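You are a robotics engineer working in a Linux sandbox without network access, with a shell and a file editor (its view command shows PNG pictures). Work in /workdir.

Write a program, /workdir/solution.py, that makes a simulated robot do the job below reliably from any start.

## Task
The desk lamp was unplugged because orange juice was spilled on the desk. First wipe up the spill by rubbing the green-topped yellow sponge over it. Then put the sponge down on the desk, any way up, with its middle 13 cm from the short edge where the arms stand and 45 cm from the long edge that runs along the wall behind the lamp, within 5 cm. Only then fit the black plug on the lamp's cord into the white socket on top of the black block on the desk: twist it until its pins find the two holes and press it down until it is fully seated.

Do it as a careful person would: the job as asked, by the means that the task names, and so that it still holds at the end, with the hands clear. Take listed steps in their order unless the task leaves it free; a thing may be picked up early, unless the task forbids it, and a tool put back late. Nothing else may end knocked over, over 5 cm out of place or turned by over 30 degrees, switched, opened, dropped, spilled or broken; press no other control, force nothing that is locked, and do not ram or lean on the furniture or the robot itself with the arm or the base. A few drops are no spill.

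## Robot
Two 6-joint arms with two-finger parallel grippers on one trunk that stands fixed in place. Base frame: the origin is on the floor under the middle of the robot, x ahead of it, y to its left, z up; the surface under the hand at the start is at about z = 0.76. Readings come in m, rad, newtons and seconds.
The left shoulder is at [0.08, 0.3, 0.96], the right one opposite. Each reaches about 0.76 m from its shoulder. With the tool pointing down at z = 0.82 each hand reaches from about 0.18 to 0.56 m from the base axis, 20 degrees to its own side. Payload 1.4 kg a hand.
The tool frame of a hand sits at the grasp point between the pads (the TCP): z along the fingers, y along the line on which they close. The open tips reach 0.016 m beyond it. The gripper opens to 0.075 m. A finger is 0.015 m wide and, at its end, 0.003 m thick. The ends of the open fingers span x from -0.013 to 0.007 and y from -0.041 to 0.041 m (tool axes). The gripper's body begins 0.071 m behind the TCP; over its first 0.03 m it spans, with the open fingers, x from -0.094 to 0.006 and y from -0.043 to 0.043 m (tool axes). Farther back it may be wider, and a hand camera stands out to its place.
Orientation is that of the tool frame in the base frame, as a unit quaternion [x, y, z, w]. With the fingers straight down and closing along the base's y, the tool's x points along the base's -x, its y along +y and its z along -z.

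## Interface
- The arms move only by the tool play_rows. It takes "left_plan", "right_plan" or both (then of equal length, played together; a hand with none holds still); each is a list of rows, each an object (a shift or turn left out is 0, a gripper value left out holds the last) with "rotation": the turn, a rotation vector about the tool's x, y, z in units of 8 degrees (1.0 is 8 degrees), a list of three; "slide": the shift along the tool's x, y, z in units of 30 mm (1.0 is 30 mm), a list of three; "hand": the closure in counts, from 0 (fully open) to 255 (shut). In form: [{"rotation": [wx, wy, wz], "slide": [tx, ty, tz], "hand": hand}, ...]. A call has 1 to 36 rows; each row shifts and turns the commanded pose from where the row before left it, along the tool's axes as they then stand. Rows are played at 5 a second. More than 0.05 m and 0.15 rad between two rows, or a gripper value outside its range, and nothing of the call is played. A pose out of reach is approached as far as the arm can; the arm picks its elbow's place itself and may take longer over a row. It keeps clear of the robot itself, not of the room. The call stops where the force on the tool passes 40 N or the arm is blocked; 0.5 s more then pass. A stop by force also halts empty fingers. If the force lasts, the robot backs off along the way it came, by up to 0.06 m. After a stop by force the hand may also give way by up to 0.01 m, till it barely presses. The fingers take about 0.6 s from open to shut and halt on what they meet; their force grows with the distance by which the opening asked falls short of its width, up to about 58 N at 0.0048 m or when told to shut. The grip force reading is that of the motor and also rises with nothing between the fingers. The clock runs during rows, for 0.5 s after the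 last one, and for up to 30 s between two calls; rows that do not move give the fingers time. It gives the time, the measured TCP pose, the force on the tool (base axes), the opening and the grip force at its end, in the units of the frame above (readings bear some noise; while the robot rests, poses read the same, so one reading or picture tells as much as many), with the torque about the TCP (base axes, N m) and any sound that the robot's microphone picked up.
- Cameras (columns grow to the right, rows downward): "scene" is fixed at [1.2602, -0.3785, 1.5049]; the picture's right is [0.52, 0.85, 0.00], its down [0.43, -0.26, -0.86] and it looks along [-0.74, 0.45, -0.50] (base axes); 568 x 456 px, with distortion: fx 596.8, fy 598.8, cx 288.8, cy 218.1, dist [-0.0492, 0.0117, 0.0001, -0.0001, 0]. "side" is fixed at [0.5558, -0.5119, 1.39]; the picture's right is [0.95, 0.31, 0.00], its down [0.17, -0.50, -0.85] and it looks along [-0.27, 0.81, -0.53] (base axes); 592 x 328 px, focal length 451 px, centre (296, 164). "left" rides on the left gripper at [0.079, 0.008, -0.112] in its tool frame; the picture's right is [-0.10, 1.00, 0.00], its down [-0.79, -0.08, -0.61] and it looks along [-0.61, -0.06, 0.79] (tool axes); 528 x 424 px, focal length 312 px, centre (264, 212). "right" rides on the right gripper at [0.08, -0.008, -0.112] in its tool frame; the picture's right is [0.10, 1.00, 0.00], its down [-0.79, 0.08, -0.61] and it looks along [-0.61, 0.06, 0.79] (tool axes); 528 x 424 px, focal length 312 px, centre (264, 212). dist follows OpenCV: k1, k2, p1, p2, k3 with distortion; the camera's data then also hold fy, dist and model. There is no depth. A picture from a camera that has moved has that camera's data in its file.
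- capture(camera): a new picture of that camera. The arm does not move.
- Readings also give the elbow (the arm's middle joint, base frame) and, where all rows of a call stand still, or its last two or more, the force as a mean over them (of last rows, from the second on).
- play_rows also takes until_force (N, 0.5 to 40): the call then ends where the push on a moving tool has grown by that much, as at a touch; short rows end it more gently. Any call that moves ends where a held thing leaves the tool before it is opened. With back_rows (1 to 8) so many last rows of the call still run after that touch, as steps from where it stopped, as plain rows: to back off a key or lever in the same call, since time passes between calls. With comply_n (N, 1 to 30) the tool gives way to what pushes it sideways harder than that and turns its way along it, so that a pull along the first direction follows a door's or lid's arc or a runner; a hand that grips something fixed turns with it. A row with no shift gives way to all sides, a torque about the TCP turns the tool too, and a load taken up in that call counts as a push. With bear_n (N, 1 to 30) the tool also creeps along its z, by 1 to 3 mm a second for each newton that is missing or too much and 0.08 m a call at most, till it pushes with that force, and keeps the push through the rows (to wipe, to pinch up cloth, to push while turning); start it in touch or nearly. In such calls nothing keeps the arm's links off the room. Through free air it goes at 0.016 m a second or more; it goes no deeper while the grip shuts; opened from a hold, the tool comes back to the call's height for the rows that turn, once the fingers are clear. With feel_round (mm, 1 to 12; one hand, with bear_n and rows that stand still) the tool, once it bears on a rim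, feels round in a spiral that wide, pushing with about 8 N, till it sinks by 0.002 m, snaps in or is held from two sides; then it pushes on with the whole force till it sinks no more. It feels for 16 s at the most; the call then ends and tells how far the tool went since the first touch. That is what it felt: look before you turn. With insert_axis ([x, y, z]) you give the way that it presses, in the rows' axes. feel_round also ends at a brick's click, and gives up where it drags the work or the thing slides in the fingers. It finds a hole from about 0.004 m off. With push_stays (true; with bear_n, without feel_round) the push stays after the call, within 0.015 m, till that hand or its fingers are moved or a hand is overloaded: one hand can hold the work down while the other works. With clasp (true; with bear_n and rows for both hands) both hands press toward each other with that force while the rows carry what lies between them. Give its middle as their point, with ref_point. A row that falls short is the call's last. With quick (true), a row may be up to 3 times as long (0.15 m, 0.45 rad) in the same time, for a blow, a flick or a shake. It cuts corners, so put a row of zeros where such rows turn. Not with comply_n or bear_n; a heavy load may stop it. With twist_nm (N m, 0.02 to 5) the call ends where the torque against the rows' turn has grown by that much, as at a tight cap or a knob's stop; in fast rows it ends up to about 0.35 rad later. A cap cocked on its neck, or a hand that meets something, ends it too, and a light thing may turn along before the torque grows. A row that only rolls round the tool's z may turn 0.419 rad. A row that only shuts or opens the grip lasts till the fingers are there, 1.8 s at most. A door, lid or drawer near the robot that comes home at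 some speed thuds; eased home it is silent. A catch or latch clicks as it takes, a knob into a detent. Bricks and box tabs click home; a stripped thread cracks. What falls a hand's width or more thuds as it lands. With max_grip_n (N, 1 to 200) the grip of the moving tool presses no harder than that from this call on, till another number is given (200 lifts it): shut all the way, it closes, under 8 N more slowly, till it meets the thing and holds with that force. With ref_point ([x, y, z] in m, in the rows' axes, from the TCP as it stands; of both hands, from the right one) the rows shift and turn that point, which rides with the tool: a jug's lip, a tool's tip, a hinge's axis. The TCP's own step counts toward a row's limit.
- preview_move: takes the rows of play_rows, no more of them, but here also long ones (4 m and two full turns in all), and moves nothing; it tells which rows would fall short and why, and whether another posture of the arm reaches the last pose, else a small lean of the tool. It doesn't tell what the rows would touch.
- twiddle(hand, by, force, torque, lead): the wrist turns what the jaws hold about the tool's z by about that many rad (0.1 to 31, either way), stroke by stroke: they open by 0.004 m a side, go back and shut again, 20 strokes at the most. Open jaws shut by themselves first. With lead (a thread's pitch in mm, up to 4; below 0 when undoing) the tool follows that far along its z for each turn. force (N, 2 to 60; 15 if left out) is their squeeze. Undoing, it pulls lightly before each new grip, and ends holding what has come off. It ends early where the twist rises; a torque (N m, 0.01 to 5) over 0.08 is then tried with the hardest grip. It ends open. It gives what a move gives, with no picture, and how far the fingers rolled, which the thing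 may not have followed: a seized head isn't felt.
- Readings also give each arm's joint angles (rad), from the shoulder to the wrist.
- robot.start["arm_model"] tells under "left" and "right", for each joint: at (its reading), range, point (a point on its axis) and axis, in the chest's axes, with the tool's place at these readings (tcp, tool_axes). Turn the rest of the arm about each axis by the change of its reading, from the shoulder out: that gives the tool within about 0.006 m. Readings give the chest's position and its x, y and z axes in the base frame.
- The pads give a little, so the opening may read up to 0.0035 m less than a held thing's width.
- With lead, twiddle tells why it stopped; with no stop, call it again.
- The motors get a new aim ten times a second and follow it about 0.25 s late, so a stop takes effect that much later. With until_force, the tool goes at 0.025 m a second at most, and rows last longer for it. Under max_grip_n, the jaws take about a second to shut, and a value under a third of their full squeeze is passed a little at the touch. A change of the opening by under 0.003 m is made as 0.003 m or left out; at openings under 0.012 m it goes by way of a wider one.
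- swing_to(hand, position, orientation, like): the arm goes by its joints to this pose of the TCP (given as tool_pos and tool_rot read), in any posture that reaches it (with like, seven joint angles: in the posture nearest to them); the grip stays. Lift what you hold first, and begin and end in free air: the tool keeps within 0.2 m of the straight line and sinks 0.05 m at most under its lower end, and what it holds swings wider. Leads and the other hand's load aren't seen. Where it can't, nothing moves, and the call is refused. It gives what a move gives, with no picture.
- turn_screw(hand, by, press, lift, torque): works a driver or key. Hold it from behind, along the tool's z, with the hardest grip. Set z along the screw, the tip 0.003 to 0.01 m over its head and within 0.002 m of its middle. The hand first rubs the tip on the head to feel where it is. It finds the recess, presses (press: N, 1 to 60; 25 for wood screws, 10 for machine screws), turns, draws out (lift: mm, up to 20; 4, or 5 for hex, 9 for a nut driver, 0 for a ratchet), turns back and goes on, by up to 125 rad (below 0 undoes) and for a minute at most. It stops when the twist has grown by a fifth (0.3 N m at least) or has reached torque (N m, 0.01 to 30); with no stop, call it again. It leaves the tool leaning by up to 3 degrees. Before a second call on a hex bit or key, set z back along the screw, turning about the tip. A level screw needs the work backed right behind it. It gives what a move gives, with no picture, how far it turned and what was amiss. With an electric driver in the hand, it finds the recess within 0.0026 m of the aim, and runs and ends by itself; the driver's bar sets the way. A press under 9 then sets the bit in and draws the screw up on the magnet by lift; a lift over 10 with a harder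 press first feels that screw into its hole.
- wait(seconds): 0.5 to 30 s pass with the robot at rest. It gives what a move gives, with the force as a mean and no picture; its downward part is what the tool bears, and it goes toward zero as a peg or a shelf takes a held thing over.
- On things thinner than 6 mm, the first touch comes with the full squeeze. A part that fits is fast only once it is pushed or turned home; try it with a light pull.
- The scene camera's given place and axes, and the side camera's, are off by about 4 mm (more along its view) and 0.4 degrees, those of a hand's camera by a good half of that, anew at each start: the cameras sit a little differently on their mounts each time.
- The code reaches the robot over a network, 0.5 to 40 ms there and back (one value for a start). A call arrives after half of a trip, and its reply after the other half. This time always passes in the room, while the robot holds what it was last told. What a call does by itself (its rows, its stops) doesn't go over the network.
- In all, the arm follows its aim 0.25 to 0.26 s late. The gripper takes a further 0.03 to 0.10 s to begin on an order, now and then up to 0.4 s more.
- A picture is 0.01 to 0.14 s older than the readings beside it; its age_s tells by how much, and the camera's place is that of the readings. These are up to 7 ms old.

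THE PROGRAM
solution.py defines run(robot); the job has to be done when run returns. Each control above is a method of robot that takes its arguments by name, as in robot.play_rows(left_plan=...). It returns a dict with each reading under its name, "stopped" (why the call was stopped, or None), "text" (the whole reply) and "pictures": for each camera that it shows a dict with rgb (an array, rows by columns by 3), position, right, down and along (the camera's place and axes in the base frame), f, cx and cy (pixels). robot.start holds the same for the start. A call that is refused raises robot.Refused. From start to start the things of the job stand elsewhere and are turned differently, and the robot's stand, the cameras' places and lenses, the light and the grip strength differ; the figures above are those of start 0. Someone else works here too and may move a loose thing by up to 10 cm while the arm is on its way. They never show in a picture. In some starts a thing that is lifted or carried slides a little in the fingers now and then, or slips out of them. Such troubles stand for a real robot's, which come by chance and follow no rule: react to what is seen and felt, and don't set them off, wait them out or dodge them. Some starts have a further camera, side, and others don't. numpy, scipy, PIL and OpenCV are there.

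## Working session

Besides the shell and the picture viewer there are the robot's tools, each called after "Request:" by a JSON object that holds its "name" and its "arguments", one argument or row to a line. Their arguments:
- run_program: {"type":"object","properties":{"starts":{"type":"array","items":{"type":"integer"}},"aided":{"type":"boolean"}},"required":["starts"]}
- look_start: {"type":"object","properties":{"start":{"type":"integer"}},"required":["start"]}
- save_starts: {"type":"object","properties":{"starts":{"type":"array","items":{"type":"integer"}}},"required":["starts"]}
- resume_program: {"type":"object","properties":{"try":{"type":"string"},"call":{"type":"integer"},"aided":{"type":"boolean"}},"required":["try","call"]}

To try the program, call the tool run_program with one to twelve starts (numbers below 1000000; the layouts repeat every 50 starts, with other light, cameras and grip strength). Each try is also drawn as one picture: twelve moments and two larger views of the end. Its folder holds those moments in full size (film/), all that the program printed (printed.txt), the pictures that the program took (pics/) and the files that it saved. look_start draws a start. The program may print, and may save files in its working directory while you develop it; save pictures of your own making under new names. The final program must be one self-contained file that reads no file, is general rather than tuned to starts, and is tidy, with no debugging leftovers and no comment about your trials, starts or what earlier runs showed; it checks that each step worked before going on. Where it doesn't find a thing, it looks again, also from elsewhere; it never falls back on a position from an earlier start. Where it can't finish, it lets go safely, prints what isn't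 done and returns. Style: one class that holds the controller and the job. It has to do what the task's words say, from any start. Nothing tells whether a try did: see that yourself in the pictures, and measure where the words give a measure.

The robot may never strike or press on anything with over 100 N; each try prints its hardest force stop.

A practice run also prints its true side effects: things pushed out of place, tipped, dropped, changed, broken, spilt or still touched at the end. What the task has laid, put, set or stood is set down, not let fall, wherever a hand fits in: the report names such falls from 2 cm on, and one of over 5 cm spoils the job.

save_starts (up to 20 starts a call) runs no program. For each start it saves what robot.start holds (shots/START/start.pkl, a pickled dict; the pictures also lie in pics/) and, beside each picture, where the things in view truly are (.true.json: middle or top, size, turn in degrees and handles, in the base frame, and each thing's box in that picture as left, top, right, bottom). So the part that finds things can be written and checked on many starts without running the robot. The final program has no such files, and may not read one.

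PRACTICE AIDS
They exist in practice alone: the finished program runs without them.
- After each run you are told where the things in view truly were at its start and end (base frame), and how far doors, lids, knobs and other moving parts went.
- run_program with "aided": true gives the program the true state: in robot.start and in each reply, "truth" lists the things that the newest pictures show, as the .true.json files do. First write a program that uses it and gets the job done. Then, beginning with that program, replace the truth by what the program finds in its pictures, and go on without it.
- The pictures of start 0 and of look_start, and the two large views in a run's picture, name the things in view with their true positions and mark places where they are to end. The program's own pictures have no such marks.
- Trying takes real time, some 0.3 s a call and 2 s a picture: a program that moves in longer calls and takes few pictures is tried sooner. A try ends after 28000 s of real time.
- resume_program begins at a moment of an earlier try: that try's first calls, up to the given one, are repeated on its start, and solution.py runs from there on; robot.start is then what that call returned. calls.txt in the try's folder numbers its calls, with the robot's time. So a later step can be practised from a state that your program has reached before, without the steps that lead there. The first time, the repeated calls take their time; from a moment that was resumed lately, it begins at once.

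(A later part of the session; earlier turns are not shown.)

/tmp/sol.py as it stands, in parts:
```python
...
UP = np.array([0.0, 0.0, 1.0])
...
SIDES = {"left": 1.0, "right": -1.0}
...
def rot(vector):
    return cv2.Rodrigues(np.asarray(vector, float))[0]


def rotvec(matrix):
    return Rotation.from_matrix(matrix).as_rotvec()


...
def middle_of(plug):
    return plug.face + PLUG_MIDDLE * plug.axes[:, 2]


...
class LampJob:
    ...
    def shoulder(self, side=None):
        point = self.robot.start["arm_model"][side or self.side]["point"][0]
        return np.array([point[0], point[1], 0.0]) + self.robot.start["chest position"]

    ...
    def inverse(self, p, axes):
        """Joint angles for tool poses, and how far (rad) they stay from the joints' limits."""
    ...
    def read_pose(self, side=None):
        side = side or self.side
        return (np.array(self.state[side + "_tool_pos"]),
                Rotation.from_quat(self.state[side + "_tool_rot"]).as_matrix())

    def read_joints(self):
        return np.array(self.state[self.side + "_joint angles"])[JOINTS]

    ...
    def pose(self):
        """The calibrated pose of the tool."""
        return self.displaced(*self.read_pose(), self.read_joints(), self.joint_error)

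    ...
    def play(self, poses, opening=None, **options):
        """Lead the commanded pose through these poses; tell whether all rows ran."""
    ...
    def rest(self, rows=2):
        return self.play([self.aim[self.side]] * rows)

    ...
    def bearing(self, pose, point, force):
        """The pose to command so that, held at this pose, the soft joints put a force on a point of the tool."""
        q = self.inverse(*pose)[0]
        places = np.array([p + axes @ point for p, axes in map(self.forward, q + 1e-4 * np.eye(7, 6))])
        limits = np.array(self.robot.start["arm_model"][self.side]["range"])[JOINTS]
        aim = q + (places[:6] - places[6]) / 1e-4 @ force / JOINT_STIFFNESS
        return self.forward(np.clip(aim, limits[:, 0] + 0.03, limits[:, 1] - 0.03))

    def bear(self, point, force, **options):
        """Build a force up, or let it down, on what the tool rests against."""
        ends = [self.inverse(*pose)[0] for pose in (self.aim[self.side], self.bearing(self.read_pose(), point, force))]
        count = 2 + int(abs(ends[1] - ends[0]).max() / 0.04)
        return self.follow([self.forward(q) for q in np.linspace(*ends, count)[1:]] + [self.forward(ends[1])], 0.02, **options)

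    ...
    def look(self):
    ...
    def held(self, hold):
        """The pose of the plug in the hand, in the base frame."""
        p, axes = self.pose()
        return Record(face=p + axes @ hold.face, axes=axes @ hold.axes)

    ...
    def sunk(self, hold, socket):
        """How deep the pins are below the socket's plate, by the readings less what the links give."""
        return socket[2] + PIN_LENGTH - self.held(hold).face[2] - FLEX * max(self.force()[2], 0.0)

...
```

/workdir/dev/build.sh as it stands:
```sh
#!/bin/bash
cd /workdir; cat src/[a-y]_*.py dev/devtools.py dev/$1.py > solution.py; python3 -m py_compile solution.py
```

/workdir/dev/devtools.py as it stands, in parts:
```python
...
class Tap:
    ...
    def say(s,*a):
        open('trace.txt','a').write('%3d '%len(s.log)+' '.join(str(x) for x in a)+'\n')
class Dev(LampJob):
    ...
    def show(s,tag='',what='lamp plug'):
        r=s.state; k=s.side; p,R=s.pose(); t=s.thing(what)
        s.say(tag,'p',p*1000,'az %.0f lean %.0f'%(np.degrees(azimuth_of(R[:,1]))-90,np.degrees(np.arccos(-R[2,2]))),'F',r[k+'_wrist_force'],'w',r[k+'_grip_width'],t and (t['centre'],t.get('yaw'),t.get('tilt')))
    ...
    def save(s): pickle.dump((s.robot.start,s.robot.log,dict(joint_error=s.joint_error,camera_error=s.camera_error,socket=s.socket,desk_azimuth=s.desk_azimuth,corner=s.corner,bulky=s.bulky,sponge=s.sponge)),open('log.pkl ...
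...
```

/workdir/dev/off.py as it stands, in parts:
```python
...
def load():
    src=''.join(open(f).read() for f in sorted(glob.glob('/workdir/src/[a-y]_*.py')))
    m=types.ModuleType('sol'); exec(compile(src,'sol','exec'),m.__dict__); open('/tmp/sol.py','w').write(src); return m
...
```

View /workdir/start0/pics/000_scene.png

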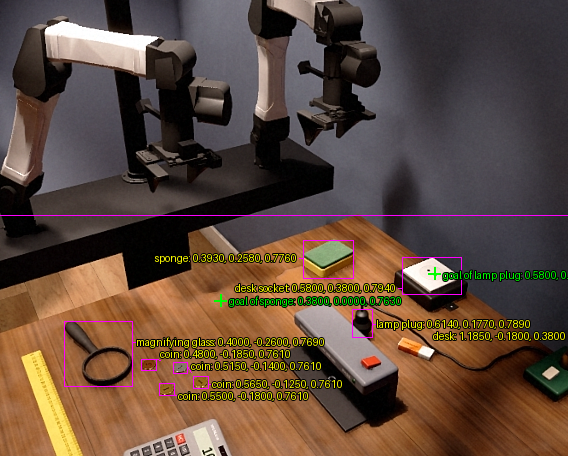

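```bash
cd /workdir && sed -n 66,80p runs/026_start1/calls.txt | cut -c1-200; cat >> dev/devtools.py <<'EOF'
def resumed(robot,run,upto):
    """Dev only: a job object with the calibration of an earlier run."""
    start,log,cal=pickle.load(open('/workdir/runs/%s/log.pkl'%run,'rb'))
    now=robot.start
    class R:
        def __init__(s): s.start=start; s.Refused=robot.Refused
        def __getattr__(s,n): return getattr(robot,n)
    d=Dev(R()); vars(d).update(cal); d.state=now; d.robot.truth=now.get('truth'); d.old=log
    d.side=min(SIDES,key=lambda side:np.linalg.norm(d.socket-d.shoulder(side)))
    d.aim={k:d.read_pose(k) for k in SIDES}
    return d
EOF
cat > dev/e15.py <<'EOF'
def run(robot):
    d=resumed(robot,'026_start1',71)
    try:
        hold=Record(**[k for n,k,r in d.old if n=='note'][-1]['hold'])
        # resynchronise the commanded pose by an out-of-reach-free stop
        d.say(d.state['text'][:1500])
        d.show('begin')
    finally: d.save()
EOF
bash dev/build.sh e15; python3 - <<'EOF'
import pickle
start,log,cal=pickle.load(open('/workdir/runs/026_start1/log.pkl','rb'))
for i,(n,k,r) in enumerate(log[68:78]): print(i+69,n,list(k)[:3]); 
print(log[75][2]['text'])
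EOF
```

```text
66 79.7 s play_rows
67 81.3 s play_rows
68 81.3 s capture
69 85.0 s play_rows
70 85.1 s capture
71 86.7 s play_rows
72 88.0 s play_rows
73 89.5 s play_rows
74 90.7 s play_rows
75 92.3 s play_rows
76 93.3 s play_rows
77 93.3 s capture
78 94.3 s play_rows
79 95.6 s play_rows
80 97.2 s play_rows
69 capture ['camera']
70 play_rows ['left_plan']
71 capture ['camera']
72 play_rows ['left_plan']
73 play_rows ['left_plan']
74 play_rows ['left_plan']
75 play_rows ['left_plan']
76 play_rows ['left_plan']
77 play_rows ['left_plan']
78 capture ['camera']
time: 92.3
left_tool_pos: [0.5247, 0.3806, 0.849]
left_tool_rot: [-0.093, 0.899, 0.035, 0.426]
left_wrist_force: [-6.0, -0.9, 6.7]
left_ft_torque: [0.12, 0.18, 0.11]
left_grip_width: 0.0241
left_grip_force: 51.3
left_joint angles: [-0.171, 0.408, 0.0, 2.126, -0.274, 1.581, 0.03]
left_elbow: [0.1829, 0.3211, 1.2021]
right_tool_pos: [0.2481, -0.2629, 1.0325]
right_tool_rot: [0.003, 1.0, -0.002, 0.007]
right_wrist_force: [-0.4, 0.6, 0.6]
right_ft_torque: [0.0, 0.03, 0.02]
right_grip_width: 0.075
right_grip_force: 0.0
right_joint angles: [0.162, -0.133, 0.0, 1.738, 1.524, 1.578, 0.168]
right_elbow: [0.045, -0.302, 1.2219]
left joints allow a turn about the tool's z of: [2.094, -2.094]
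chest position: [-0.0005, -0.0002, 0.9602]
chest axes: [[1.0, 0.0002, 0.0002], [-0.0002, 1.0, 0.0001], [-0.0002, -0.0001, 1.0]]
stops so far: 1
stopped in row 3 (left hand): the arm was blocked; the commanded pose is now the measured one
```

```bash
cd /workdir && tail -15 dev/devtools.py && python3 - <<'EOF'
s=open('/workdir/dev/devtools.py').read()
i=s.index('def resumed')
s=s[:i]+'''def resumed(robot,run,upto):
    """Dev only: a job object with the calibration and commanded poses of an earlier run."""
    start,log,cal=pickle.load(open('/workdir/runs/%s/log.pkl'%run,'rb'))
    now=robot.start
    class R:
        def __init__(s): s.start=start; s.Refused=robot.Refused
        def __getattr__(s,n): return getattr(robot,n)
    d=Dev(R()); vars(d).update(cal); d.notes=[]; n=0
    d.side=min(SIDES,key=lambda side:np.linalg.norm(d.socket-d.shoulder(side)))
    for name,k,r in log:
        if name=='note': d.notes.append(k); continue
        n+=1
        if n>upto: break
        if name=='play_rows':
            d.state=r
            for side in SIDES:
                p,A=d.aim[side]
                for row in k.get(side+'_plan',[]):
                    p,A=p+A@np.array(row['slide'])*0.03,A@rot(np.array(row['rotation'])*np.radians(8))
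                d.aim[side]=(p,A)
                if side+'_plan' in k and (r['stopped'] or 'out of reach' in r['text']): d.aim[side]=d.read_pose(side)
    d.robot.truth=now.get('truth')
    return d
'''
open('/workdir/dev/devtools.py','w').write(s)
EOF
cat > dev/e15.py <<'EOF'
def run(robot):
    d=resumed(robot,'026_start1',70)
    try:
        hold=Record(**d.notes[-1]['hold']); S=d.socket
        def st(tag): d.look(); d.show(tag+' off %s sunk %.1f'%((d.held(hold).face-S)[:2]*1000,d.sunk(hold,S)*1000)); d.say('   lead',np.degrees(d.inverse(*d.aim[d.side])[0]-d.read_joints()))
        st('begin')
        for f in (10,15,20,24,28,31,34):
            ok=d.bear(middle_of(hold),-f*UP,comply_n=30); t=d.state['text']; st('press %d'%f)
            if not ok or 'snap' in t: break
        d.say(t)
    finally: d.save()
EOF
bash dev/build.sh e15
```

```text
def prep(d):
    V=list(d.first_views.values()); sp=sponge_candidates(V)[0][0]
    C=[c for c,_ in socket_candidates(V) if np.linalg.norm(c-sp)<0.45]
    d.choose_arm(C[0]); d.find_socket(C); d.find_sponge(sp); d.find_corner(); d.map_desk()
def resumed(robot,run,upto):
    """Dev only: a job object with the calibration of an earlier run."""
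    start,log,cal=pickle.load(open('/workdir/runs/%s/log.pkl'%run,'rb'))
    now=robot.start
    class R:
        def __init__(s): s.start=start; s.Refused=robot.Refused
        def __getattr__(s,n): return getattr(robot,n)
    d=Dev(R()); vars(d).update(cal); d.state=now; d.robot.truth=now.get('truth'); d.old=log
    d.side=min(SIDES,key=lambda side:np.linalg.norm(d.socket-d.shoulder(side)))
    d.aim={k:d.read_pose(k) for k in SIDES}
    return d
```

Request:
{"name": "resume_program", "arguments": {
  "try": "026_start1",
  "call": 70,
  "aided": true
}}

```text
start 1: the program ran to its end; ended at 92 s after 11 calls; force stops 0; side effects: lamp plug is still touched; sponge was laid on the spill, not wiped over it; picture: runs/027_start1/film.png
truly, at the start (base frame, m): sponge middle [0.346, 0.269, 0.776]; desk middle [1.135, -0.18, 0.38], turned 0.0 degrees; lamp plug middle [0.557, 0.251, 0.789], turned -30.0 degrees; desk socket middle [0.53, 0.38, 0.794], turned 0.0 degrees; coin middle [0.465, -0.14, 0.761], turned 50.0 degrees; coin middle [0.43, -0.185, 0.761], turned 150.0 degrees; coin middle [0.515, -0.125, 0.761], turned 100.0 degrees; magnifying glass middle [0.35, -0.26, 0.769], turned 12.0 degrees; coin middle [0.5, -0.18, 0.761], turned 0.0 degrees; note checker middle [0.63, 0.07, 0.804], turned 0.0 degrees
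truly, at the end (base frame, m): sponge middle [0.346, 0.269, 0.776]; desk middle [1.135, -0.18, 0.38], turned 0.0 degrees; lamp plug middle [0.53, 0.38, 0.817], turned 0.0 degrees; desk socket middle [0.53, 0.38, 0.794], turned 0.0 degrees; lamp cord middle [0.658, 0.351, 0.801]; eraser middle [0.65, 0.235, 0.766], turned 25.0 degrees; magnifying glass middle [0.35, -0.26, 0.769], turned 12.0 degrees; note checker middle [0.63, 0.07, 0.804], turned 0.0 degrees; desk lamp switch middle [0.83, 0.369, 0.785], turned to 12.0 degrees (shut -12.0, open 12.0); socket block cord middle [0.53, 0.466, 0.538]; coin middle [0.43, -0.185, 0.761], turned 150.0 degrees; note checker switch middle [0.7, 0.086, 0.851], turned to -12.0 degrees (shut -12.0, open 12.0); ruler middle [0.45, -0.355, 0.761], turned 1.0 degrees; coin middle [0.465, -0.14, 0.761], turned 50.0 degrees; coin middle [0.5, -0.18, 0.761], turned 0.0 degrees; coin middle [0.515, -0.125, 0.761], turned 100.0 degrees
truly, parts that move: note checker switch turns from -12 (shut) to 12 (open) degrees: -12 at the start, -12 to -12 on the way, -12 at the end; desk lamp switch turns from -12 (shut) to 12 (open) degrees: 12 at the start, 12 to 12 on the way, 12 at the end
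```

```bash
cd /workdir && cat runs/027_start1/trace.txt; cat runs/027_start1/printed.txt
```

```text
  1 begin off [0.6 1.3] sunk 5.4 p [522.7 378.4 855.0] az 11 lean 50 F [1.3, 0.4, 0.1] w 0.0239 ([0.531, 0.381, 0.828], 0.0, 4)
  1    lead [-0.0  0.9 -0.0  0.3  0.3  0.2]
  3 press 10 off [-2.0  0.5] sunk 8.5 p [520.6 377.6 850.3] az 11 lean 49 F [0.5, 1.3, 7.5] w 0.0239 ([0.531, 0.381, 0.826], 0.0, 4)
  3    lead [-0.1  2.9  2.4  9.1  0.0  0.0]
  5 press 15 off [-4.9 -0.3] sunk 11.9 p [518.1 376.9 845.6] az 10 lean 48 F [0.6, 0.5, 13.4] w 0.0241 ([0.531, 0.381, 0.823], 0.0, 3)
  5    lead [ 0.0  4.5  3.6 13.7  0.0  0.1]
  7 press 20 off [-8.3 -0.3] sunk 15.6 p [515.2 377.0 841.3] az 10 lean 47 F [1.2, -0.6, 16.5] w 0.0241 ([0.531, 0.381, 0.823], 0.0, 3)
  7    lead [ 0.0  6.2  4.7 17.9 -0.1 -0.0]
  9 press 24 off [-11.0  -0.4] sunk 20.8 p [513.1 377.0 835.4] az 11 lean 47 F [3.0, 0.8, 20.3] w 0.0241 ([0.531, 0.381, 0.822], 0.0, 2)
  9    lead [ 0.0  7.1  5.8 21.2 -0.2 -0.2]
 10   !  ['heard: snap']
 11 press 28 off [-13.0  -0.2] sunk 26.6 p [511.5 377.1 828.9] az 11 lean 46 F [3.1, 0.8, 23.3] w 0.0241 ([0.53, 0.38, 0.817], 0.0, 2)
 11    lead [ 0.0  8.2  6.7 24.5 -0.1  0.0]
 11 time: 92.3
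left_tool_pos: [0.5157, 0.3804, 0.8315]
left_tool_rot: [-0.095, 0.913, 0.035, 0.395]
left_wrist_force: [3.1, 0.8, 23.3]
left_ft_torque: [0.14, -0.4, 0.06]
left_grip_width: 0.0241
left_grip_force: 52.5
left_joint angles: [-0.173, 0.438, 0.0, 2.117, -0.23, 1.583, 0.028]
left_elbow: [0.1897, 0.323, 1.1991]
right_tool_pos: [0.2474, -0.2628, 1.0324]
right_tool_rot: [0.003, 1.0, -0.002, 0.006]
right_wrist_force: [4.1, 0.8, 2.3]
right_ft_torque: [-0.04, -0.02, -0.05]
right_grip_width: 0.075
right_grip_force: 0.1
right_joint angles: [0.161, -0.134, 0.0, 1.738, 1.525, 1.576, 0.168]
right_elbow: [0.0449, -0.3019, 1.2222]
left joints allow a turn about the tool's z of: [2.094, -2.094]
chest position: [-0.0005, -0.0004, 0.9602]
chest axes: [[1.0, 0.0, 0.0003], [0.0, 1.0, 0.0003], [-0.0003, -0.0003, 1.0]]
heard: snap
```

```bash
cd /workdir && sed -i 's/for f in (10,15,20,24,28,31,34):/for f in (15,24,28,32,36,40,44):/; s/if not ok or .snap. in t: break/if not ok: break/; s/        d.say(t)/        d.say(t[-300:]); d.bear(middle_of(hold),-2*UP,comply_n=30); st("unload")/' dev/e15.py && bash dev/build.sh e15
```

```text
(no output)
```

Request:
{"name": "resume_program", "arguments": {
  "try": "026_start1",
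  "call": 70,
  "aided": true
}}

```text
start 1: the program ran to its end; ended at 91 s after 9 calls; force stops 0; side effects: lamp plug is still touched; sponge was laid on the spill, not wiped over it; picture: runs/028_start1/film.png
truly, at the start (base frame, m): sponge middle [0.346, 0.269, 0.776]; desk middle [1.135, -0.18, 0.38], turned 0.0 degrees; lamp plug middle [0.557, 0.251, 0.789], turned -30.0 degrees; desk socket middle [0.53, 0.38, 0.794], turned 0.0 degrees; coin middle [0.465, -0.14, 0.761], turned 50.0 degrees; coin middle [0.43, -0.185, 0.761], turned 150.0 degrees; coin middle [0.515, -0.125, 0.761], turned 100.0 degrees; magnifying glass middle [0.35, -0.26, 0.769], turned 12.0 degrees; coin middle [0.5, -0.18, 0.761], turned 0.0 degrees; note checker middle [0.63, 0.07, 0.804], turned 0.0 degrees
truly, at the end (base frame, m): sponge middle [0.346, 0.269, 0.776]; desk middle [1.135, -0.18, 0.38], turned 0.0 degrees; lamp plug middle [0.53, 0.381, 0.821], turned 0.0 degrees; desk socket middle [0.53, 0.38, 0.794], turned 0.0 degrees; lamp cord middle [0.658, 0.352, 0.802]; eraser middle [0.65, 0.235, 0.766], turned 25.0 degrees; magnifying glass middle [0.35, -0.26, 0.769], turned 12.0 degrees; note checker middle [0.63, 0.07, 0.804], turned 0.0 degrees; desk lamp switch middle [0.83, 0.369, 0.785], turned to 12.0 degrees (shut -12.0, open 12.0); socket block cord middle [0.53, 0.466, 0.538]; coin middle [0.43, -0.185, 0.761], turned 150.0 degrees; note checker switch middle [0.7, 0.086, 0.851], turned to -12.0 degrees (shut -12.0, open 12.0); ruler middle [0.45, -0.355, 0.761], turned 1.0 degrees; coin middle [0.465, -0.14, 0.761], turned 50.0 degrees; coin middle [0.5, -0.18, 0.761], turned 0.0 degrees; coin middle [0.515, -0.125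, 0.761], turned 100.0 degrees
truly, parts that move: desk lamp switch turns from -12 (shut) to 12 (open) degrees: 12 at the start, 12 to 12 on the way, 12 at the end; note checker switch turns from -12 (shut) to 12 (open) degrees: -12 at the start, -12 to -12 on the way, -12 at the end
```

```bash
cd /workdir && cat runs/028_start1/trace.txt; cat runs/028_start1/printed.txt
```

```text
  1 begin off [0.6 1.3] sunk 5.4 p [522.7 378.4 855.0] az 11 lean 50 F [1.3, 0.4, 0.1] w 0.0239 ([0.531, 0.381, 0.828], 0.0, 4)
  1    lead [-0.0  0.9 -0.0  0.3  0.3  0.2]
  3 press 15 off [-5.0  0.5] sunk 12.6 p [518.1 377.8 845.7] az 11 lean 48 F [3.5, 1.1, 9.9] w 0.0241 ([0.531, 0.381, 0.823], 0.0, 3)
  3    lead [ 0.1  4.1  3.6 13.4  0.0  0.1]
  5 press 24 off [-10.9  -0.3] sunk 20.0 p [513.2 377.1 836.4] az 11 lean 46 F [1.3, 0.1, 19.3] w 0.0241 ([0.531, 0.381, 0.822], 0.0, 2)
  5    lead [ 0.0  7.0  5.7 21.1  0.0 -0.0]
  6   ! stopped in row 3 (left hand): the arm was blocked; the commanded pose  []
  7 press 28 off [-0.8  0.6] sunk 10.8 p [521.3 377.7 847.8] az 10 lean 50 F [-4.3, -0.7, 8.2] w 0.0241 ([0.53, 0.381, 0.821], 0.0, 2)
  7    lead [-0.1  0.1 -0.1 -0.0 -0.1 -0.1]
  7 eft joints allow a turn about the tool's z of: [2.094, -2.094]
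chest position: [-0.0005, -0.0002, 0.9602]
chest axes: [[1.0, 0.0002, 0.0002], [-0.0002, 1.0, 0.0001], [-0.0002, -0.0001, 1.0]]
stops so far: 1
stopped in row 3 (left hand): the arm was blocked; the commanded pose is now the measured one
  9 unload off [-1.6  0.7] sunk 11.8 p [520.8 377.9 847.3] az 10 lean 49 F [-4.2, -1.2, 6.3] w 0.0239 ([0.53, 0.381, 0.821], 0.0, 2)
  9    lead [ 0.0  0.8  0.5  1.5 -0.1 -0.1]
```

```bash
cd /workdir && cat > dev/e15.py <<'EOF'
def run(robot):
    d=resumed(robot,'026_start1',70)
    try:
        hold=Record(**d.notes[-1]['hold']); S=d.socket
        def st(tag):
            t=d.state['text']; d.look(); d.show(tag+' off %s sunk %.1f'%((d.held(hold).face-S)[:2]*1000,d.sunk(hold,S)*1000)); d.say('   ',d.state['time'],t[t.index('chest axes'):].split('\n')[1:])
        st('begin')
        ok=d.bear(middle_of(hold),-20*UP); st('pre')
        down=(d.aim[d.side][1].T@-UP).tolist()
        for k in range(2):
            try:
                d.state=d.robot.play_rows(left_plan=[{}]*12,bear_n=30,insert_axis=down); st('bear')
            except robot.Refused as e:
                d.say('refused',e)
                d.state=d.robot.play_rows(left_plan=[{}]*12,bear_n=30,insert_axis=down,feel_round=1); st('feel')
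    finally: d.save()
EOF
bash dev/build.sh e15
```

```text
(no output)
```

Request:
{"name": "resume_program", "arguments": {
  "try": "026_start1",
  "call": 70,
  "aided": true
}}

```text
start 1: the program ran to its end; ended at 94 s after 7 calls; force stops 0; side effects: lamp plug is still touched; sponge was laid on the spill, not wiped over it; picture: runs/029_start1/film.png
truly, at the start (base frame, m): sponge middle [0.346, 0.269, 0.776]; desk middle [1.135, -0.18, 0.38], turned 0.0 degrees; lamp plug middle [0.557, 0.251, 0.789], turned -30.0 degrees; desk socket middle [0.53, 0.38, 0.794], turned 0.0 degrees; coin middle [0.465, -0.14, 0.761], turned 50.0 degrees; coin middle [0.43, -0.185, 0.761], turned 150.0 degrees; coin middle [0.515, -0.125, 0.761], turned 100.0 degrees; magnifying glass middle [0.35, -0.26, 0.769], turned 12.0 degrees; coin middle [0.5, -0.18, 0.761], turned 0.0 degrees; note checker middle [0.63, 0.07, 0.804], turned 0.0 degrees
truly, at the end (base frame, m): sponge middle [0.346, 0.269, 0.776]; desk middle [1.135, -0.18, 0.38], turned 0.0 degrees; lamp plug middle [0.531, 0.38, 0.82], turned 0.0 degrees; desk socket middle [0.53, 0.38, 0.794], turned 0.0 degrees; lamp cord middle [0.658, 0.351, 0.801]; eraser middle [0.65, 0.235, 0.766], turned 25.0 degrees; magnifying glass middle [0.35, -0.26, 0.769], turned 12.0 degrees; note checker middle [0.63, 0.07, 0.804], turned 0.0 degrees; desk lamp switch middle [0.83, 0.369, 0.785], turned to 12.0 degrees (shut -12.0, open 12.0); socket block cord middle [0.53, 0.466, 0.538]; coin middle [0.43, -0.185, 0.761], turned 150.0 degrees; note checker switch middle [0.7, 0.086, 0.851], turned to -12.0 degrees (shut -12.0, open 12.0); ruler middle [0.45, -0.355, 0.761],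 turned 1.0 degrees; coin middle [0.465, -0.14, 0.761], turned 50.0 degrees; coin middle [0.5, -0.18, 0.761], turned 0.0 degrees; coin middle [0.515, -0.125, 0.761], turned 100.0 degrees
truly, parts that move: desk lamp switch turns from -12 (shut) to 12 (open) degrees: 12 at the start, 12 to 12 on the way, 12 at the end; note checker switch turns from -12 (shut) to 12 (open) degrees: -12 at the start, -12 to -12 on the way, -12 at the end
```

```bash
cd /workdir && cat runs/029_start1/trace.txt; cat runs/029_start1/printed.txt
```

```text
  1 begin off [0.6 1.3] sunk 5.4 p [522.7 378.4 855.0] az 11 lean 50 F [1.3, 0.4, 0.1] w 0.0239 ([0.531, 0.381, 0.828], 0.0, 4)
  1     85.0 []
  3 pre off [-8.5  0.4] sunk 15.4 p [514.9 377.6 842.0] az 11 lean 48 F [2.6, 1.0, 14.3] w 0.0241 ([0.531, 0.381, 0.823], 0.0, 3)
  3     87.8 []
  5 bear off [-10.1  -0.8] sunk 21.5 p [513.7 376.5 832.2] az 10 lean 47 F [-11.4, -2.1, 30.9] w 0.0239 ([0.531, 0.38, 0.82], 0.0, 2)
  5     90.8 []
  7 bear off [-10.0  -0.6] sunk 21.8 p [513.7 376.7 832.0] az 10 lean 47 F [-11.2, -2.9, 30.4] w 0.0239 ([0.531, 0.38, 0.82], 0.0, 2)
  7     93.7 []
```

```bash
cd /workdir && cat > dev/e15.py <<'EOF'
def run(robot):
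    d=resumed(robot,'026_start1',70)
    try:
        hold=Record(**d.notes[-1]['hold']); S=d.socket
        def st(tag):
            t=d.state['text']; d.look(); d.show(tag+' off %s sunk %.1f'%((d.held(hold).face-S)[:2]*1000,d.sunk(hold,S)*1000)); d.say('   ',d.state['time'],np.array(d.state['left_ft_torque'])*10,t[t.index('chest axes'):].split('\n')[1:],'lead',np.degrees(d.inverse(*d.aim[d.side])[0]-d.read_joints()))
        st('begin')
        ok=d.bear(middle_of(hold),-20*UP); st('pre')
        for f in (24,28,32,36):
            down=(d.aim[d.side][1].T@-UP).tolist()
            ok=d.bear(middle_of(hold),-f*UP,bear_n=min(f-4,30),insert_axis=down); st('bear %d'%f)
            if not ok: break
        d.rest(3); st('rest')
        d.bear(middle_of(hold),-2*UP); st('unload')
    finally: d.save()
EOF
bash dev/build.sh e15
```

```text
(no output)
```

Request:
{"name": "resume_program", "arguments": {
  "try": "026_start1",
  "call": 70,
  "aided": true
}}

```text
start 1: the program ran to its end; ended at 94 s after 13 calls; force stops 0; side effects: lamp plug is still touched; sponge was laid on the spill, not wiped over it; picture: runs/030_start1/film.png
truly, at the start (base frame, m): sponge middle [0.346, 0.269, 0.776]; desk middle [1.135, -0.18, 0.38], turned 0.0 degrees; lamp plug middle [0.557, 0.251, 0.789], turned -30.0 degrees; desk socket middle [0.53, 0.38, 0.794], turned 0.0 degrees; coin middle [0.465, -0.14, 0.761], turned 50.0 degrees; coin middle [0.43, -0.185, 0.761], turned 150.0 degrees; coin middle [0.515, -0.125, 0.761], turned 100.0 degrees; magnifying glass middle [0.35, -0.26, 0.769], turned 12.0 degrees; coin middle [0.5, -0.18, 0.761], turned 0.0 degrees; note checker middle [0.63, 0.07, 0.804], turned 0.0 degrees
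truly, at the end (base frame, m): sponge middle [0.346, 0.269, 0.776]; desk middle [1.135, -0.18, 0.38], turned 0.0 degrees; lamp plug middle [0.53, 0.38, 0.816], turned 0.0 degrees; desk socket middle [0.53, 0.38, 0.794], turned 0.0 degrees; lamp cord middle [0.658, 0.351, 0.8]; eraser middle [0.65, 0.235, 0.766], turned 25.0 degrees; magnifying glass middle [0.35, -0.26, 0.769], turned 12.0 degrees; note checker middle [0.63, 0.07, 0.804], turned 0.0 degrees; desk lamp switch middle [0.83, 0.369, 0.785], turned to 12.0 degrees (shut -12.0, open 12.0); socket block cord middle [0.53, 0.466, 0.538]; coin middle [0.43, -0.185, 0.761], turned 150.0 degrees; note checker switch middle [0.7, 0.086, 0.851], turned to -12.0 degrees (shut -12.0, open 12.0); ruler middle [0.45, -0.355, 0.761], turned 1.0 degrees; coin middle [0.465, -0.14, 0.761], turned 50.0 degrees; coin middle [0.5, -0.18, 0.761], turned 0.0 degrees; coin middle [0.515, -0.125, 0.761], turned 100.0 degrees
truly, parts that move: desk lamp switch turns from -12 (shut) to 12 (open) degrees: 12 at the start, 12 to 12 on the way, 12 at the end; note checker switch turns from -12 (shut) to 12 (open) degrees: -12 at the start, -12 to -12 on the way, -12 at the end
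```

```bash
cd /workdir && cat runs/030_start1/trace.txt; cat runs/030_start1/printed.txt
```

```text
  1 begin off [0.6 1.3] sunk 5.4 p [522.7 378.4 855.0] az 11 lean 50 F [1.3, 0.4, 0.1] w 0.0239 ([0.531, 0.381, 0.828], 0.0, 4)
  1     85.0 [-0.1  0.4  0.0] [] lead [-0.0  0.9 -0.0  0.3  0.3  0.2]
  3 pre off [-9.1 -0.0] sunk 17.0 p [514.6 377.3 840.4] az 10 lean 47 F [1.6, 0.8, 14.2] w 0.0241 ([0.531, 0.381, 0.821], 0.0, 2)
  3     87.7 [ 1.3 -3.1  0.4] [] lead [ 0.1  5.5  4.4 18.0  0.1  0.2]
  5 bear 24 off [-11.6  -0.4] sunk 22.2 p [512.6 377.0 833.9] az 10 lean 46 F [3.5, 0.2, 20.5] w 0.0241 ([0.53, 0.381, 0.82], 0.0, 2)
  5     88.9 [ 1.3 -1.6  1.2] [] lead [ 0.0  6.9  5.8 21.2 -0.1 -0.2]
  6   !  ['heard: snap']
  7 bear 28 off [-12.6  -0.7] sunk 26.2 p [511.7 376.6 829.1] az 11 lean 46 F [4.8, 0.8, 24.3] w 0.0241 ([0.53, 0.38, 0.817], 0.0, 2)
  7     90.1 [ 1.6 -2.4  0.1] ['heard: snap'] lead [-0.1  8.4  6.5 24.7 -0.2 -0.1]
  8   ! stopped in row 3 (left hand): the arm was blocked; the commanded pose  []
  9 bear 32 off [-1.8  0.3] sunk 16.2 p [520.2 377.3 841.9] az 10 lean 50 F [-6.2, -2.3, 10.3] w 0.0241 ([0.53, 0.38, 0.816], 0.0, 1)
  9     91.8 [0.5 4.1 1.4] ['stops so far: 1', 'stopped in row 3 (left hand): the arm was blocked; the commanded pose is now the measured one'] lead [-0.1  0.1 -0.0 -0.1 -0.2 -0.1]
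 11 rest off [-1.9  0.3] sunk 17.3 p [520.3 377.3 842.3] az 10 lean 50 F [-6.4, 0.9, 3.6] w 0.0241 ([0.53, 0.38, 0.816], 0.0, 1)
 11     93.0 [-0.1 -1.1  0.0] ['stops so far: 1'] lead [-0.1  0.1  0.2 -0.5 -0.2 -0.1]
 13 unload off [-2.4  0.5] sunk 17.5 p [520.1 377.6 841.8] az 10 lean 49 F [-4.6, -1.7, 5.2] w 0.0241 ([0.53, 0.38, 0.816], 0.0, 1)
 13     94.2 [0.9 0.4 0.7] ['stops so far: 1'] lead [ 0.1  0.6  0.8  1.1  0.0 -0.0]
```

```bash
cd /workdir && cat > dev/e15.py <<'EOF'
def run(robot):
    d=resumed(robot,'026_start1',70)
    try:
        hold=Record(**d.notes[-1]['hold']); S=d.socket; pt=middle_of(hold)
        def st(tag,look=False):
            t=d.state['text']
            if look: d.look()
            d.show(tag); d.say('   ',d.state['time'],[x[:40] for x in t[t.index('chest axes'):].split('\n')[1:]],'lead',np.degrees(d.inverse(*d.aim[d.side])[0]-d.read_joints()),(d.aim[d.side][0]-d.read_pose()[0])*1000)
        st('begin')
        d.bear(pt,-20*UP); d.bear(pt,-24*UP); st('pre')
        down=(d.aim[d.side][1].T@-UP).tolist()
        d.play([d.aim[d.side]]*10,bear_n=30,insert_axis=down); st('creep',True)
        d.rest(3); st('rest')
        d.rest(3); st('rest')
        for step in (1.0,2.0,4.0):
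            d.bear(pt,-20*UP); st('pre'); pose=d.read_pose()
            poses=[d.bearing(pose,pt,-f*UP) for f in np.arange(20+step,41,step)]
            d.say([ '%.0f/%.2f'%(np.linalg.norm(p-pose[0])*1000,np.linalg.norm(rotvec(A@pose[1].T))) for p,A in poses])
            d.play(poses+poses[-1:]*3); st('step %.0f'%step,True)
    finally: d.save()
EOF
bash dev/build.sh e15
```

```text
(no output)
```

Request:
{"name": "resume_program", "arguments": {
  "try": "026_start1",
  "call": 70,
  "aided": true
}}

```text
start 1: the program ran to its end; ended at 106 s after 15 calls; force stops 1, the hardest at 40 N; side effects: lamp plug is still touched; sponge was laid on the spill, not wiped over it; picture: runs/031_start1/film.png
truly, at the start (base frame, m): sponge middle [0.346, 0.269, 0.776]; desk middle [1.135, -0.18, 0.38], turned 0.0 degrees; lamp plug middle [0.557, 0.251, 0.789], turned -30.0 degrees; desk socket middle [0.53, 0.38, 0.794], turned 0.0 degrees; coin middle [0.465, -0.14, 0.761], turned 50.0 degrees; coin middle [0.43, -0.185, 0.761], turned 150.0 degrees; coin middle [0.515, -0.125, 0.761], turned 100.0 degrees; magnifying glass middle [0.35, -0.26, 0.769], turned 12.0 degrees; coin middle [0.5, -0.18, 0.761], turned 0.0 degrees; note checker middle [0.63, 0.07, 0.804], turned 0.0 degrees
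truly, at the end (base frame, m): sponge middle [0.346, 0.269, 0.776]; desk middle [1.135, -0.18, 0.38], turned 0.0 degrees; lamp plug middle [0.53, 0.38, 0.816], turned 0.0 degrees; desk socket middle [0.53, 0.38, 0.794], turned 0.0 degrees; lamp cord middle [0.659, 0.35, 0.8]; eraser middle [0.65, 0.235, 0.766], turned 25.0 degrees; magnifying glass middle [0.35, -0.26, 0.769], turned 12.0 degrees; note checker middle [0.63, 0.07, 0.804], turned 0.0 degrees; desk lamp switch middle [0.83, 0.369, 0.785], turned to 12.0 degrees (shut -12.0, open 12.0); socket block cord middle [0.53, 0.466, 0.538]; coin middle [0.43, -0.185, 0.761], turned 150.0 degrees; note checker switch middle [0.7, 0.086, 0.851], turned to -12.0 degrees (shut -12.0, open 12.0); ruler middle [0.45, -0.355, 0.761], turned 1.0 degrees; coin middle [0.465, -0.14, 0.761], turned 50.0 degrees; coin middle [0.5, -0.18, 0.761], turned 0.0 degrees; coin middle [0.515, -0.125, 0.761], turned 100.0 degrees
truly, parts that move: desk lamp switch turns from -12 (shut) to 12 (open) degrees: 12 at the start, 12 to 12 on the way, 12 at the end; note checker switch turns from -12 (shut) to 12 (open) degrees: -12 at the start, -12 to -12 on the way, -12 at the end
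```

```bash
cd /workdir && cat runs/031_start1/trace.txt; cat runs/031_start1/printed.txt
```

```text
  0 begin p [522.7 378.4 855.0] az 11 lean 50 F [1.3, 0.4, 0.1] w 0.0239 ([0.531, 0.381, 0.828], 0.0, 4)
  0     85.0 [] lead [-0.0  0.9 -0.0  0.3  0.3  0.2] [-3.1 -0.1 -7.4]
  2 pre p [512.1 377.1 834.5] az 11 lean 46 F [4.4, 0.4, 19.2] w 0.0239 ([0.53, 0.381, 0.82], 0.0, 1)
  2     88.8 [] lead [ 0.1  7.1  5.7 21.3 -0.0 -0.0] [-145.2  -26.0 -101.5]
  3   !  ['heard: snap']
  4 creep p [512.3 376.9 827.9] az 11 lean 46 F [-6.5, -0.7, 31.6] w 0.0239 ([0.53, 0.38, 0.816], 0.0, 1)
  4     91.4 ['heard: snap'] lead [ 0.1  6.0  5.5 22.3  0.1  0.1] [-145.5  -25.8  -94.9]
  5 rest p [512.3 376.9 827.8] az 11 lean 46 F [-5.7, -2.0, 30.3] w 0.0239 ([0.53, 0.38, 0.816], 0.0, 1)
  5     92.6 [] lead [ 0.1  6.0  5.5 22.3  0.1  0.1] [-145.5  -25.8  -94.8]
  6 rest p [512.3 376.9 827.8] az 11 lean 46 F [-4.5, -1.7, 31.2] w 0.0239 ([0.53, 0.38, 0.816], 0.0, 1)
  6     93.7 [] lead [ 0.1  6.0  5.5 22.3  0.1  0.1] [-145.5  -25.8  -94.8]
  7 pre p [513.0 377.3 827.9] az 10 lean 47 F [-12.8, -3.4, 35.3] w 0.0239 ([0.53, 0.38, 0.816], 0.0, 1)
  7     95.1 [] lead [ 0.2  6.5  4.4 18.2  0.1  0.1] [-120.6  -21.4  -92.8]
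  7 ['162/0.53', '169/0.55', '176/0.58', '184/0.60', '191/0.63', '198/0.65', '205/0.68', '212/0.70', '218/0.73', '225/0.75', '232/0.78', '239/0.80', '245/0.83', '252/0.85', '258/0.88', '265/0.90', '271/0.93', '277/0.95', '284/0.98', '290/1.00']
  8   ! stopped in row 5 (left hand): the force on the tool passed its limit a []
  9 step 1 p [520.5 377.4 841.8] az 10 lean 50 F [-6.0, -0.6, 5.2] w 0.0241 ([0.53, 0.38, 0.816], 0.0, 1)
  9     96.5 ['stops so far: 1, the hardest at 40 N', 'stopped in row 5 (left hand): the force '] lead [ 0.0  0.1 -0.1  0.1  0.0  0.0] [0.0 0.0 0.0]
 10 pre p [513.3 376.6 831.9] az 10 lean 48 F [-1.9, 0.8, 19.6] w 0.0241 ([0.53, 0.38, 0.816], 0.0, 1)
 10     99.1 ['stops so far: 1, the hardest at 40 N'] lead [ 0.2  6.1  4.7 17.5  0.1  0.0] [-117.8  -20.8  -92.3]
 10 ['172/0.56', '186/0.61', '200/0.66', '214/0.71', '228/0.76', '242/0.82', '255/0.87', '268/0.92', '281/0.97', '294/1.02']
 11   ! stopped in row 9 (left hand): the arm was blocked; the commanded pose  []
 12 step 2 p [519.2 376.1 841.0] az 10 lean 51 F [-10.3, -2.5, 13.2] w 0.0241 ([0.53, 0.38, 0.816], 0.0, 1)
 12     101.3 ['stops so far: 2, the hardest at 40 N', 'stopped in row 9 (left hand): the arm wa'] lead [-0.1  0.0 -0.0 -0.0  0.0 -0.0] [0.0 0.0 0.0]
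 13 pre p [513.0 375.8 832.7] az 10 lean 48 F [2.1, -0.5, 19.4] w 0.0239 ([0.53, 0.38, 0.816], 0.0, 1)
 13     103.9 ['stops so far: 2, the hardest at 40 N'] lead [ 0.0  5.9  5.5 16.4 -0.1 -0.0] [-120.0  -21.2  -94.9]
 13 ['187/0.61', '215/0.72', '243/0.82', '269/0.92', '295/1.02']
 14   ! stopped in row 6 (left hand): the arm was blocked; the commanded pose  []
 15 step 4 p [517.5 375.8 840.3] az 10 lean 51 F [-10.4, -1.2, 9.6] w 0.0239 ([0.53, 0.38, 0.816], 0.0, 1)
 15     105.5 ['stops so far: 3, the hardest at 40 N', 'stopped in row 6 (left hand): the arm wa'] lead [ 0.1  0.0 -0.0 -0.0  0.2  0.1] [0.0 0.0 0.0]
```

```bash
cd /workdir && cat /tmp/t12.py; time python3 /tmp/t12.py 2>&1 | cut -c1-220
```

```text
import sys; sys.path.insert(0,'/workdir/dev')
from off import *
import time
S=load(); np.set_printoptions(precision=2,suppress=True,linewidth=200)
LY={12:-61,16:-51,31:-67,36:-58,37:-55,41:-66,18:98,29:129,32:145,39:90,40:150,43:111,46:92,47:127}
G=S.plug_grasps(range(25,86,5),range(25,71,5),5)
def setup(s):
    d=S.LampJob(Fake(s)); T=truth(s); d.side='right' if s==7 else 'left'
    d.socket=np.r_[T['desk socket']['centre'][:2],S.SOCKET_Z]; d.desk_azimuth=np.radians(T['desk socket']['yaw']); ex,ey=d.desk_axes(); d.corner=np.r_[d.socket[:2],0.76]-0.33*ex+0.07*ey
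    B=np.zeros((141,141),np.uint8); B[66:107,54:75]=1; d.bulky=0.005*cv2.distanceTransform(1-B,cv2.DIST_L2,3)
    d.sponge=S.Record(middle=d.sponge_goal(),yaw=0.0); t=T['lamp plug']
    A=S.rot(S.UP*np.radians(t['yaw']))
    if s in LY: A=S.rot(S.UP*np.radians(LY[s]-90))@S.rot([np.radians(t['tilt']),0,0])
    face=np.array(t['centre'])-0.0105*A[:,2]; plug=S.Record(face=face,axes=A)
    plug.cord=S.slack_cord(plug,S.unit((d.corner+0.593*ex-0.03*ey-face)*[1,1,0]))
    return d,plug
def desc(d,plug): 
    a=plug.axes; return 'at %s tilt %.0f points %.0f pins %.0f'%((plug.face-d.socket)[:2],np.degrees(np.arccos(np.clip(a[2,2],-1,1))),np.degrees(S.azimuth_of(-a[:,2])),np.degrees(S.azimuth_of(a[:,0]))%180)
if __name__=='__main__':
  for s in [int(a) for a in sys.argv[1:]] or range(50):
    d,plug=setup(s)
    t0=time.process_time(); fit,flip=d.socket_merit(G,0.008); k=fit>-0.2; g=S.pick(G,k); fit=fit[k]
    i,m=d.plan_plug(plug,g,fit)
    line=f"{s}{'L' if s in LY else ''} {m:.2f} {'' if g.neck[i] else 'ring'} {np.degrees(g.lean[i]):.0f}"
    if m<0.45:
        line='\n'+line+' r %.2f '%np.linalg.norm((d.socket-d.shoulder())[:2])+desc(d,plug)
        H,tk=d.shift_holds(plug); mm,h,pl=d.plan_shift(d.better_places(plug,g,fit),H,tk)
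        line+=f" -> {mm:.2f} take {tk.max():.2f}/{d.pick_merit(plug,S.pick(h,np.newaxis))[0]:.2f} th {np.degrees(h.lean):.0f} {'' if h.neck else 'ring'} {desc(d,pl)} after {d.plan_plug(pl,g,fit)[1]:.2f} {time.process_time()-t0:.1f}s\n"
    print(line,end=' | ')
0 0.96  55 | 1 0.98  55 | 2 0.98  55 | 3 0.98  55 | 4 0.95  60 | 5 0.91  55 | 6 0.95  55 | 
7 -0.75  70 r 0.74 at [-0.06 -0.13] tilt 0 points -180 pins 68 -> -0.69 take 1.00/1.00 th 55  at [-0.06 -0.13] tilt 0 points -180 pins 68 after -0.69 0.6s
 | 
8 -4.03  80 r 0.72 at [ 0.01 -0.14] tilt 0 points -180 pins 79 -> -2.25 take -0.45/-0.45 th 65  at [-0.12 -0.1 ] tilt 0 points -180 pins 64 after 0.72 0.5s
 | 9 0.98  55 | 10 0.97  55 | 11 0.91  60 | 
12L -0.54  70 r 0.58 at [-0.   -0.17] tilt 105 points -61 pins 29 -> 0.68 take 1.00/1.00 th -70 ring at [-0.08 -0.16] tilt 105 points -76 pins 14 after 0.74 1.0s
 | 13 0.89  60 | 14 0.99  50 | 15 0.95  60 | 16L 0.98  50 | 17 0.95  50 | 
18L -0.04  60 r 0.58 at [-0.05 -0.13] tilt 90 points 98 pins 8 -> 0.70 take 1.00/0.47 th 65  at [-0.04 -0.15] tilt 0 points 102 pins 112 after 0.95 1.1s
 | 19 0.98  55 | 20 0.99  50 | 21 0.90  55 | 22 0.70  60 | 23 0.92  60 | 24 0.99  50 | 25 0.92  55 | 26 0.99  50 | 27 0.99  50 | 28 0.96  60 | 
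29L -1.45  70 r 0.52 at [ 0.02 -0.22] tilt 49 points 129 pins 39 -> 0.90 take 1.00/1.00 th 90 ring at [-0.08 -0.14] tilt 49 points 114 pins 24 after 0.99 1.5s
 | 30 0.66  65 | 
31L 0.05  70 r 0.67 at [-0.11 -0.14] tilt 90 points -67 pins 23 -> 0.78 take 1.00/0.95 th -40 ring at [-0.11 -0.13] tilt 0 points 57 pins 132 after 0.97 0.6s
 | 
32L -1.22  80 r 0.58 at [-0.04 -0.21] tilt 55 points 145 pins 55 -> 0.87 take 1.00/1.00 th 80 ring at [-0.09 -0.14] tilt 55 points 130 pins 40 after 0.94 1.1s
 | 33 0.93  50 | 34 0.95  55 | 35 0.99  50 | 36L 0.98  50 | 
37L 0.45  50 r 0.57 at [-0.08 -0.15] tilt 85 points -55 pins 35 -> 0.87 take 1.00/1.00 th -40 ring at [-0.08 -0.15] tilt 85 points -70 pins 20 after 0.89 1.2s
 | 38 0.99  50 | 39L 0.73 ring 60 | 
40L -3.02  80 r 0.52 at [-0.07 -0.23] tilt 75 points 150 pins 60 -> 0.79 take 1.00/1.00 th 110 ring at [-0.07 -0.25] tilt 75 points -135 pins 135 after 0.93 1.3s
 | 41L 0.99  50 | 42 0.91  50 | 
43L -0.26  75 r 0.67 at [-0.1 -0.1] tilt 90 points 111 pins 21 -> -0.23 take 0.63/0.63 th 110 ring at [-0.13 -0.09] tilt 90 points 111 pins 21 after -0.21 0.6s
 | 44 0.96  55 | 45 0.99  50 | 46L 0.74 ring 60 | 
47L -0.26  75 r 0.48 at [-0.07 -0.2 ] tilt 90 points 127 pins 37 -> 0.73 take 1.00/1.00 th 110 ring at [-0.13 -0.09] tilt 90 points 127 pins 37 after 0.80 1.4s
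 | 48 0.99  50 | 49 0.99  50 | 
real	0m14.478s
user	0m14.137s
sys	0m0.233s
```

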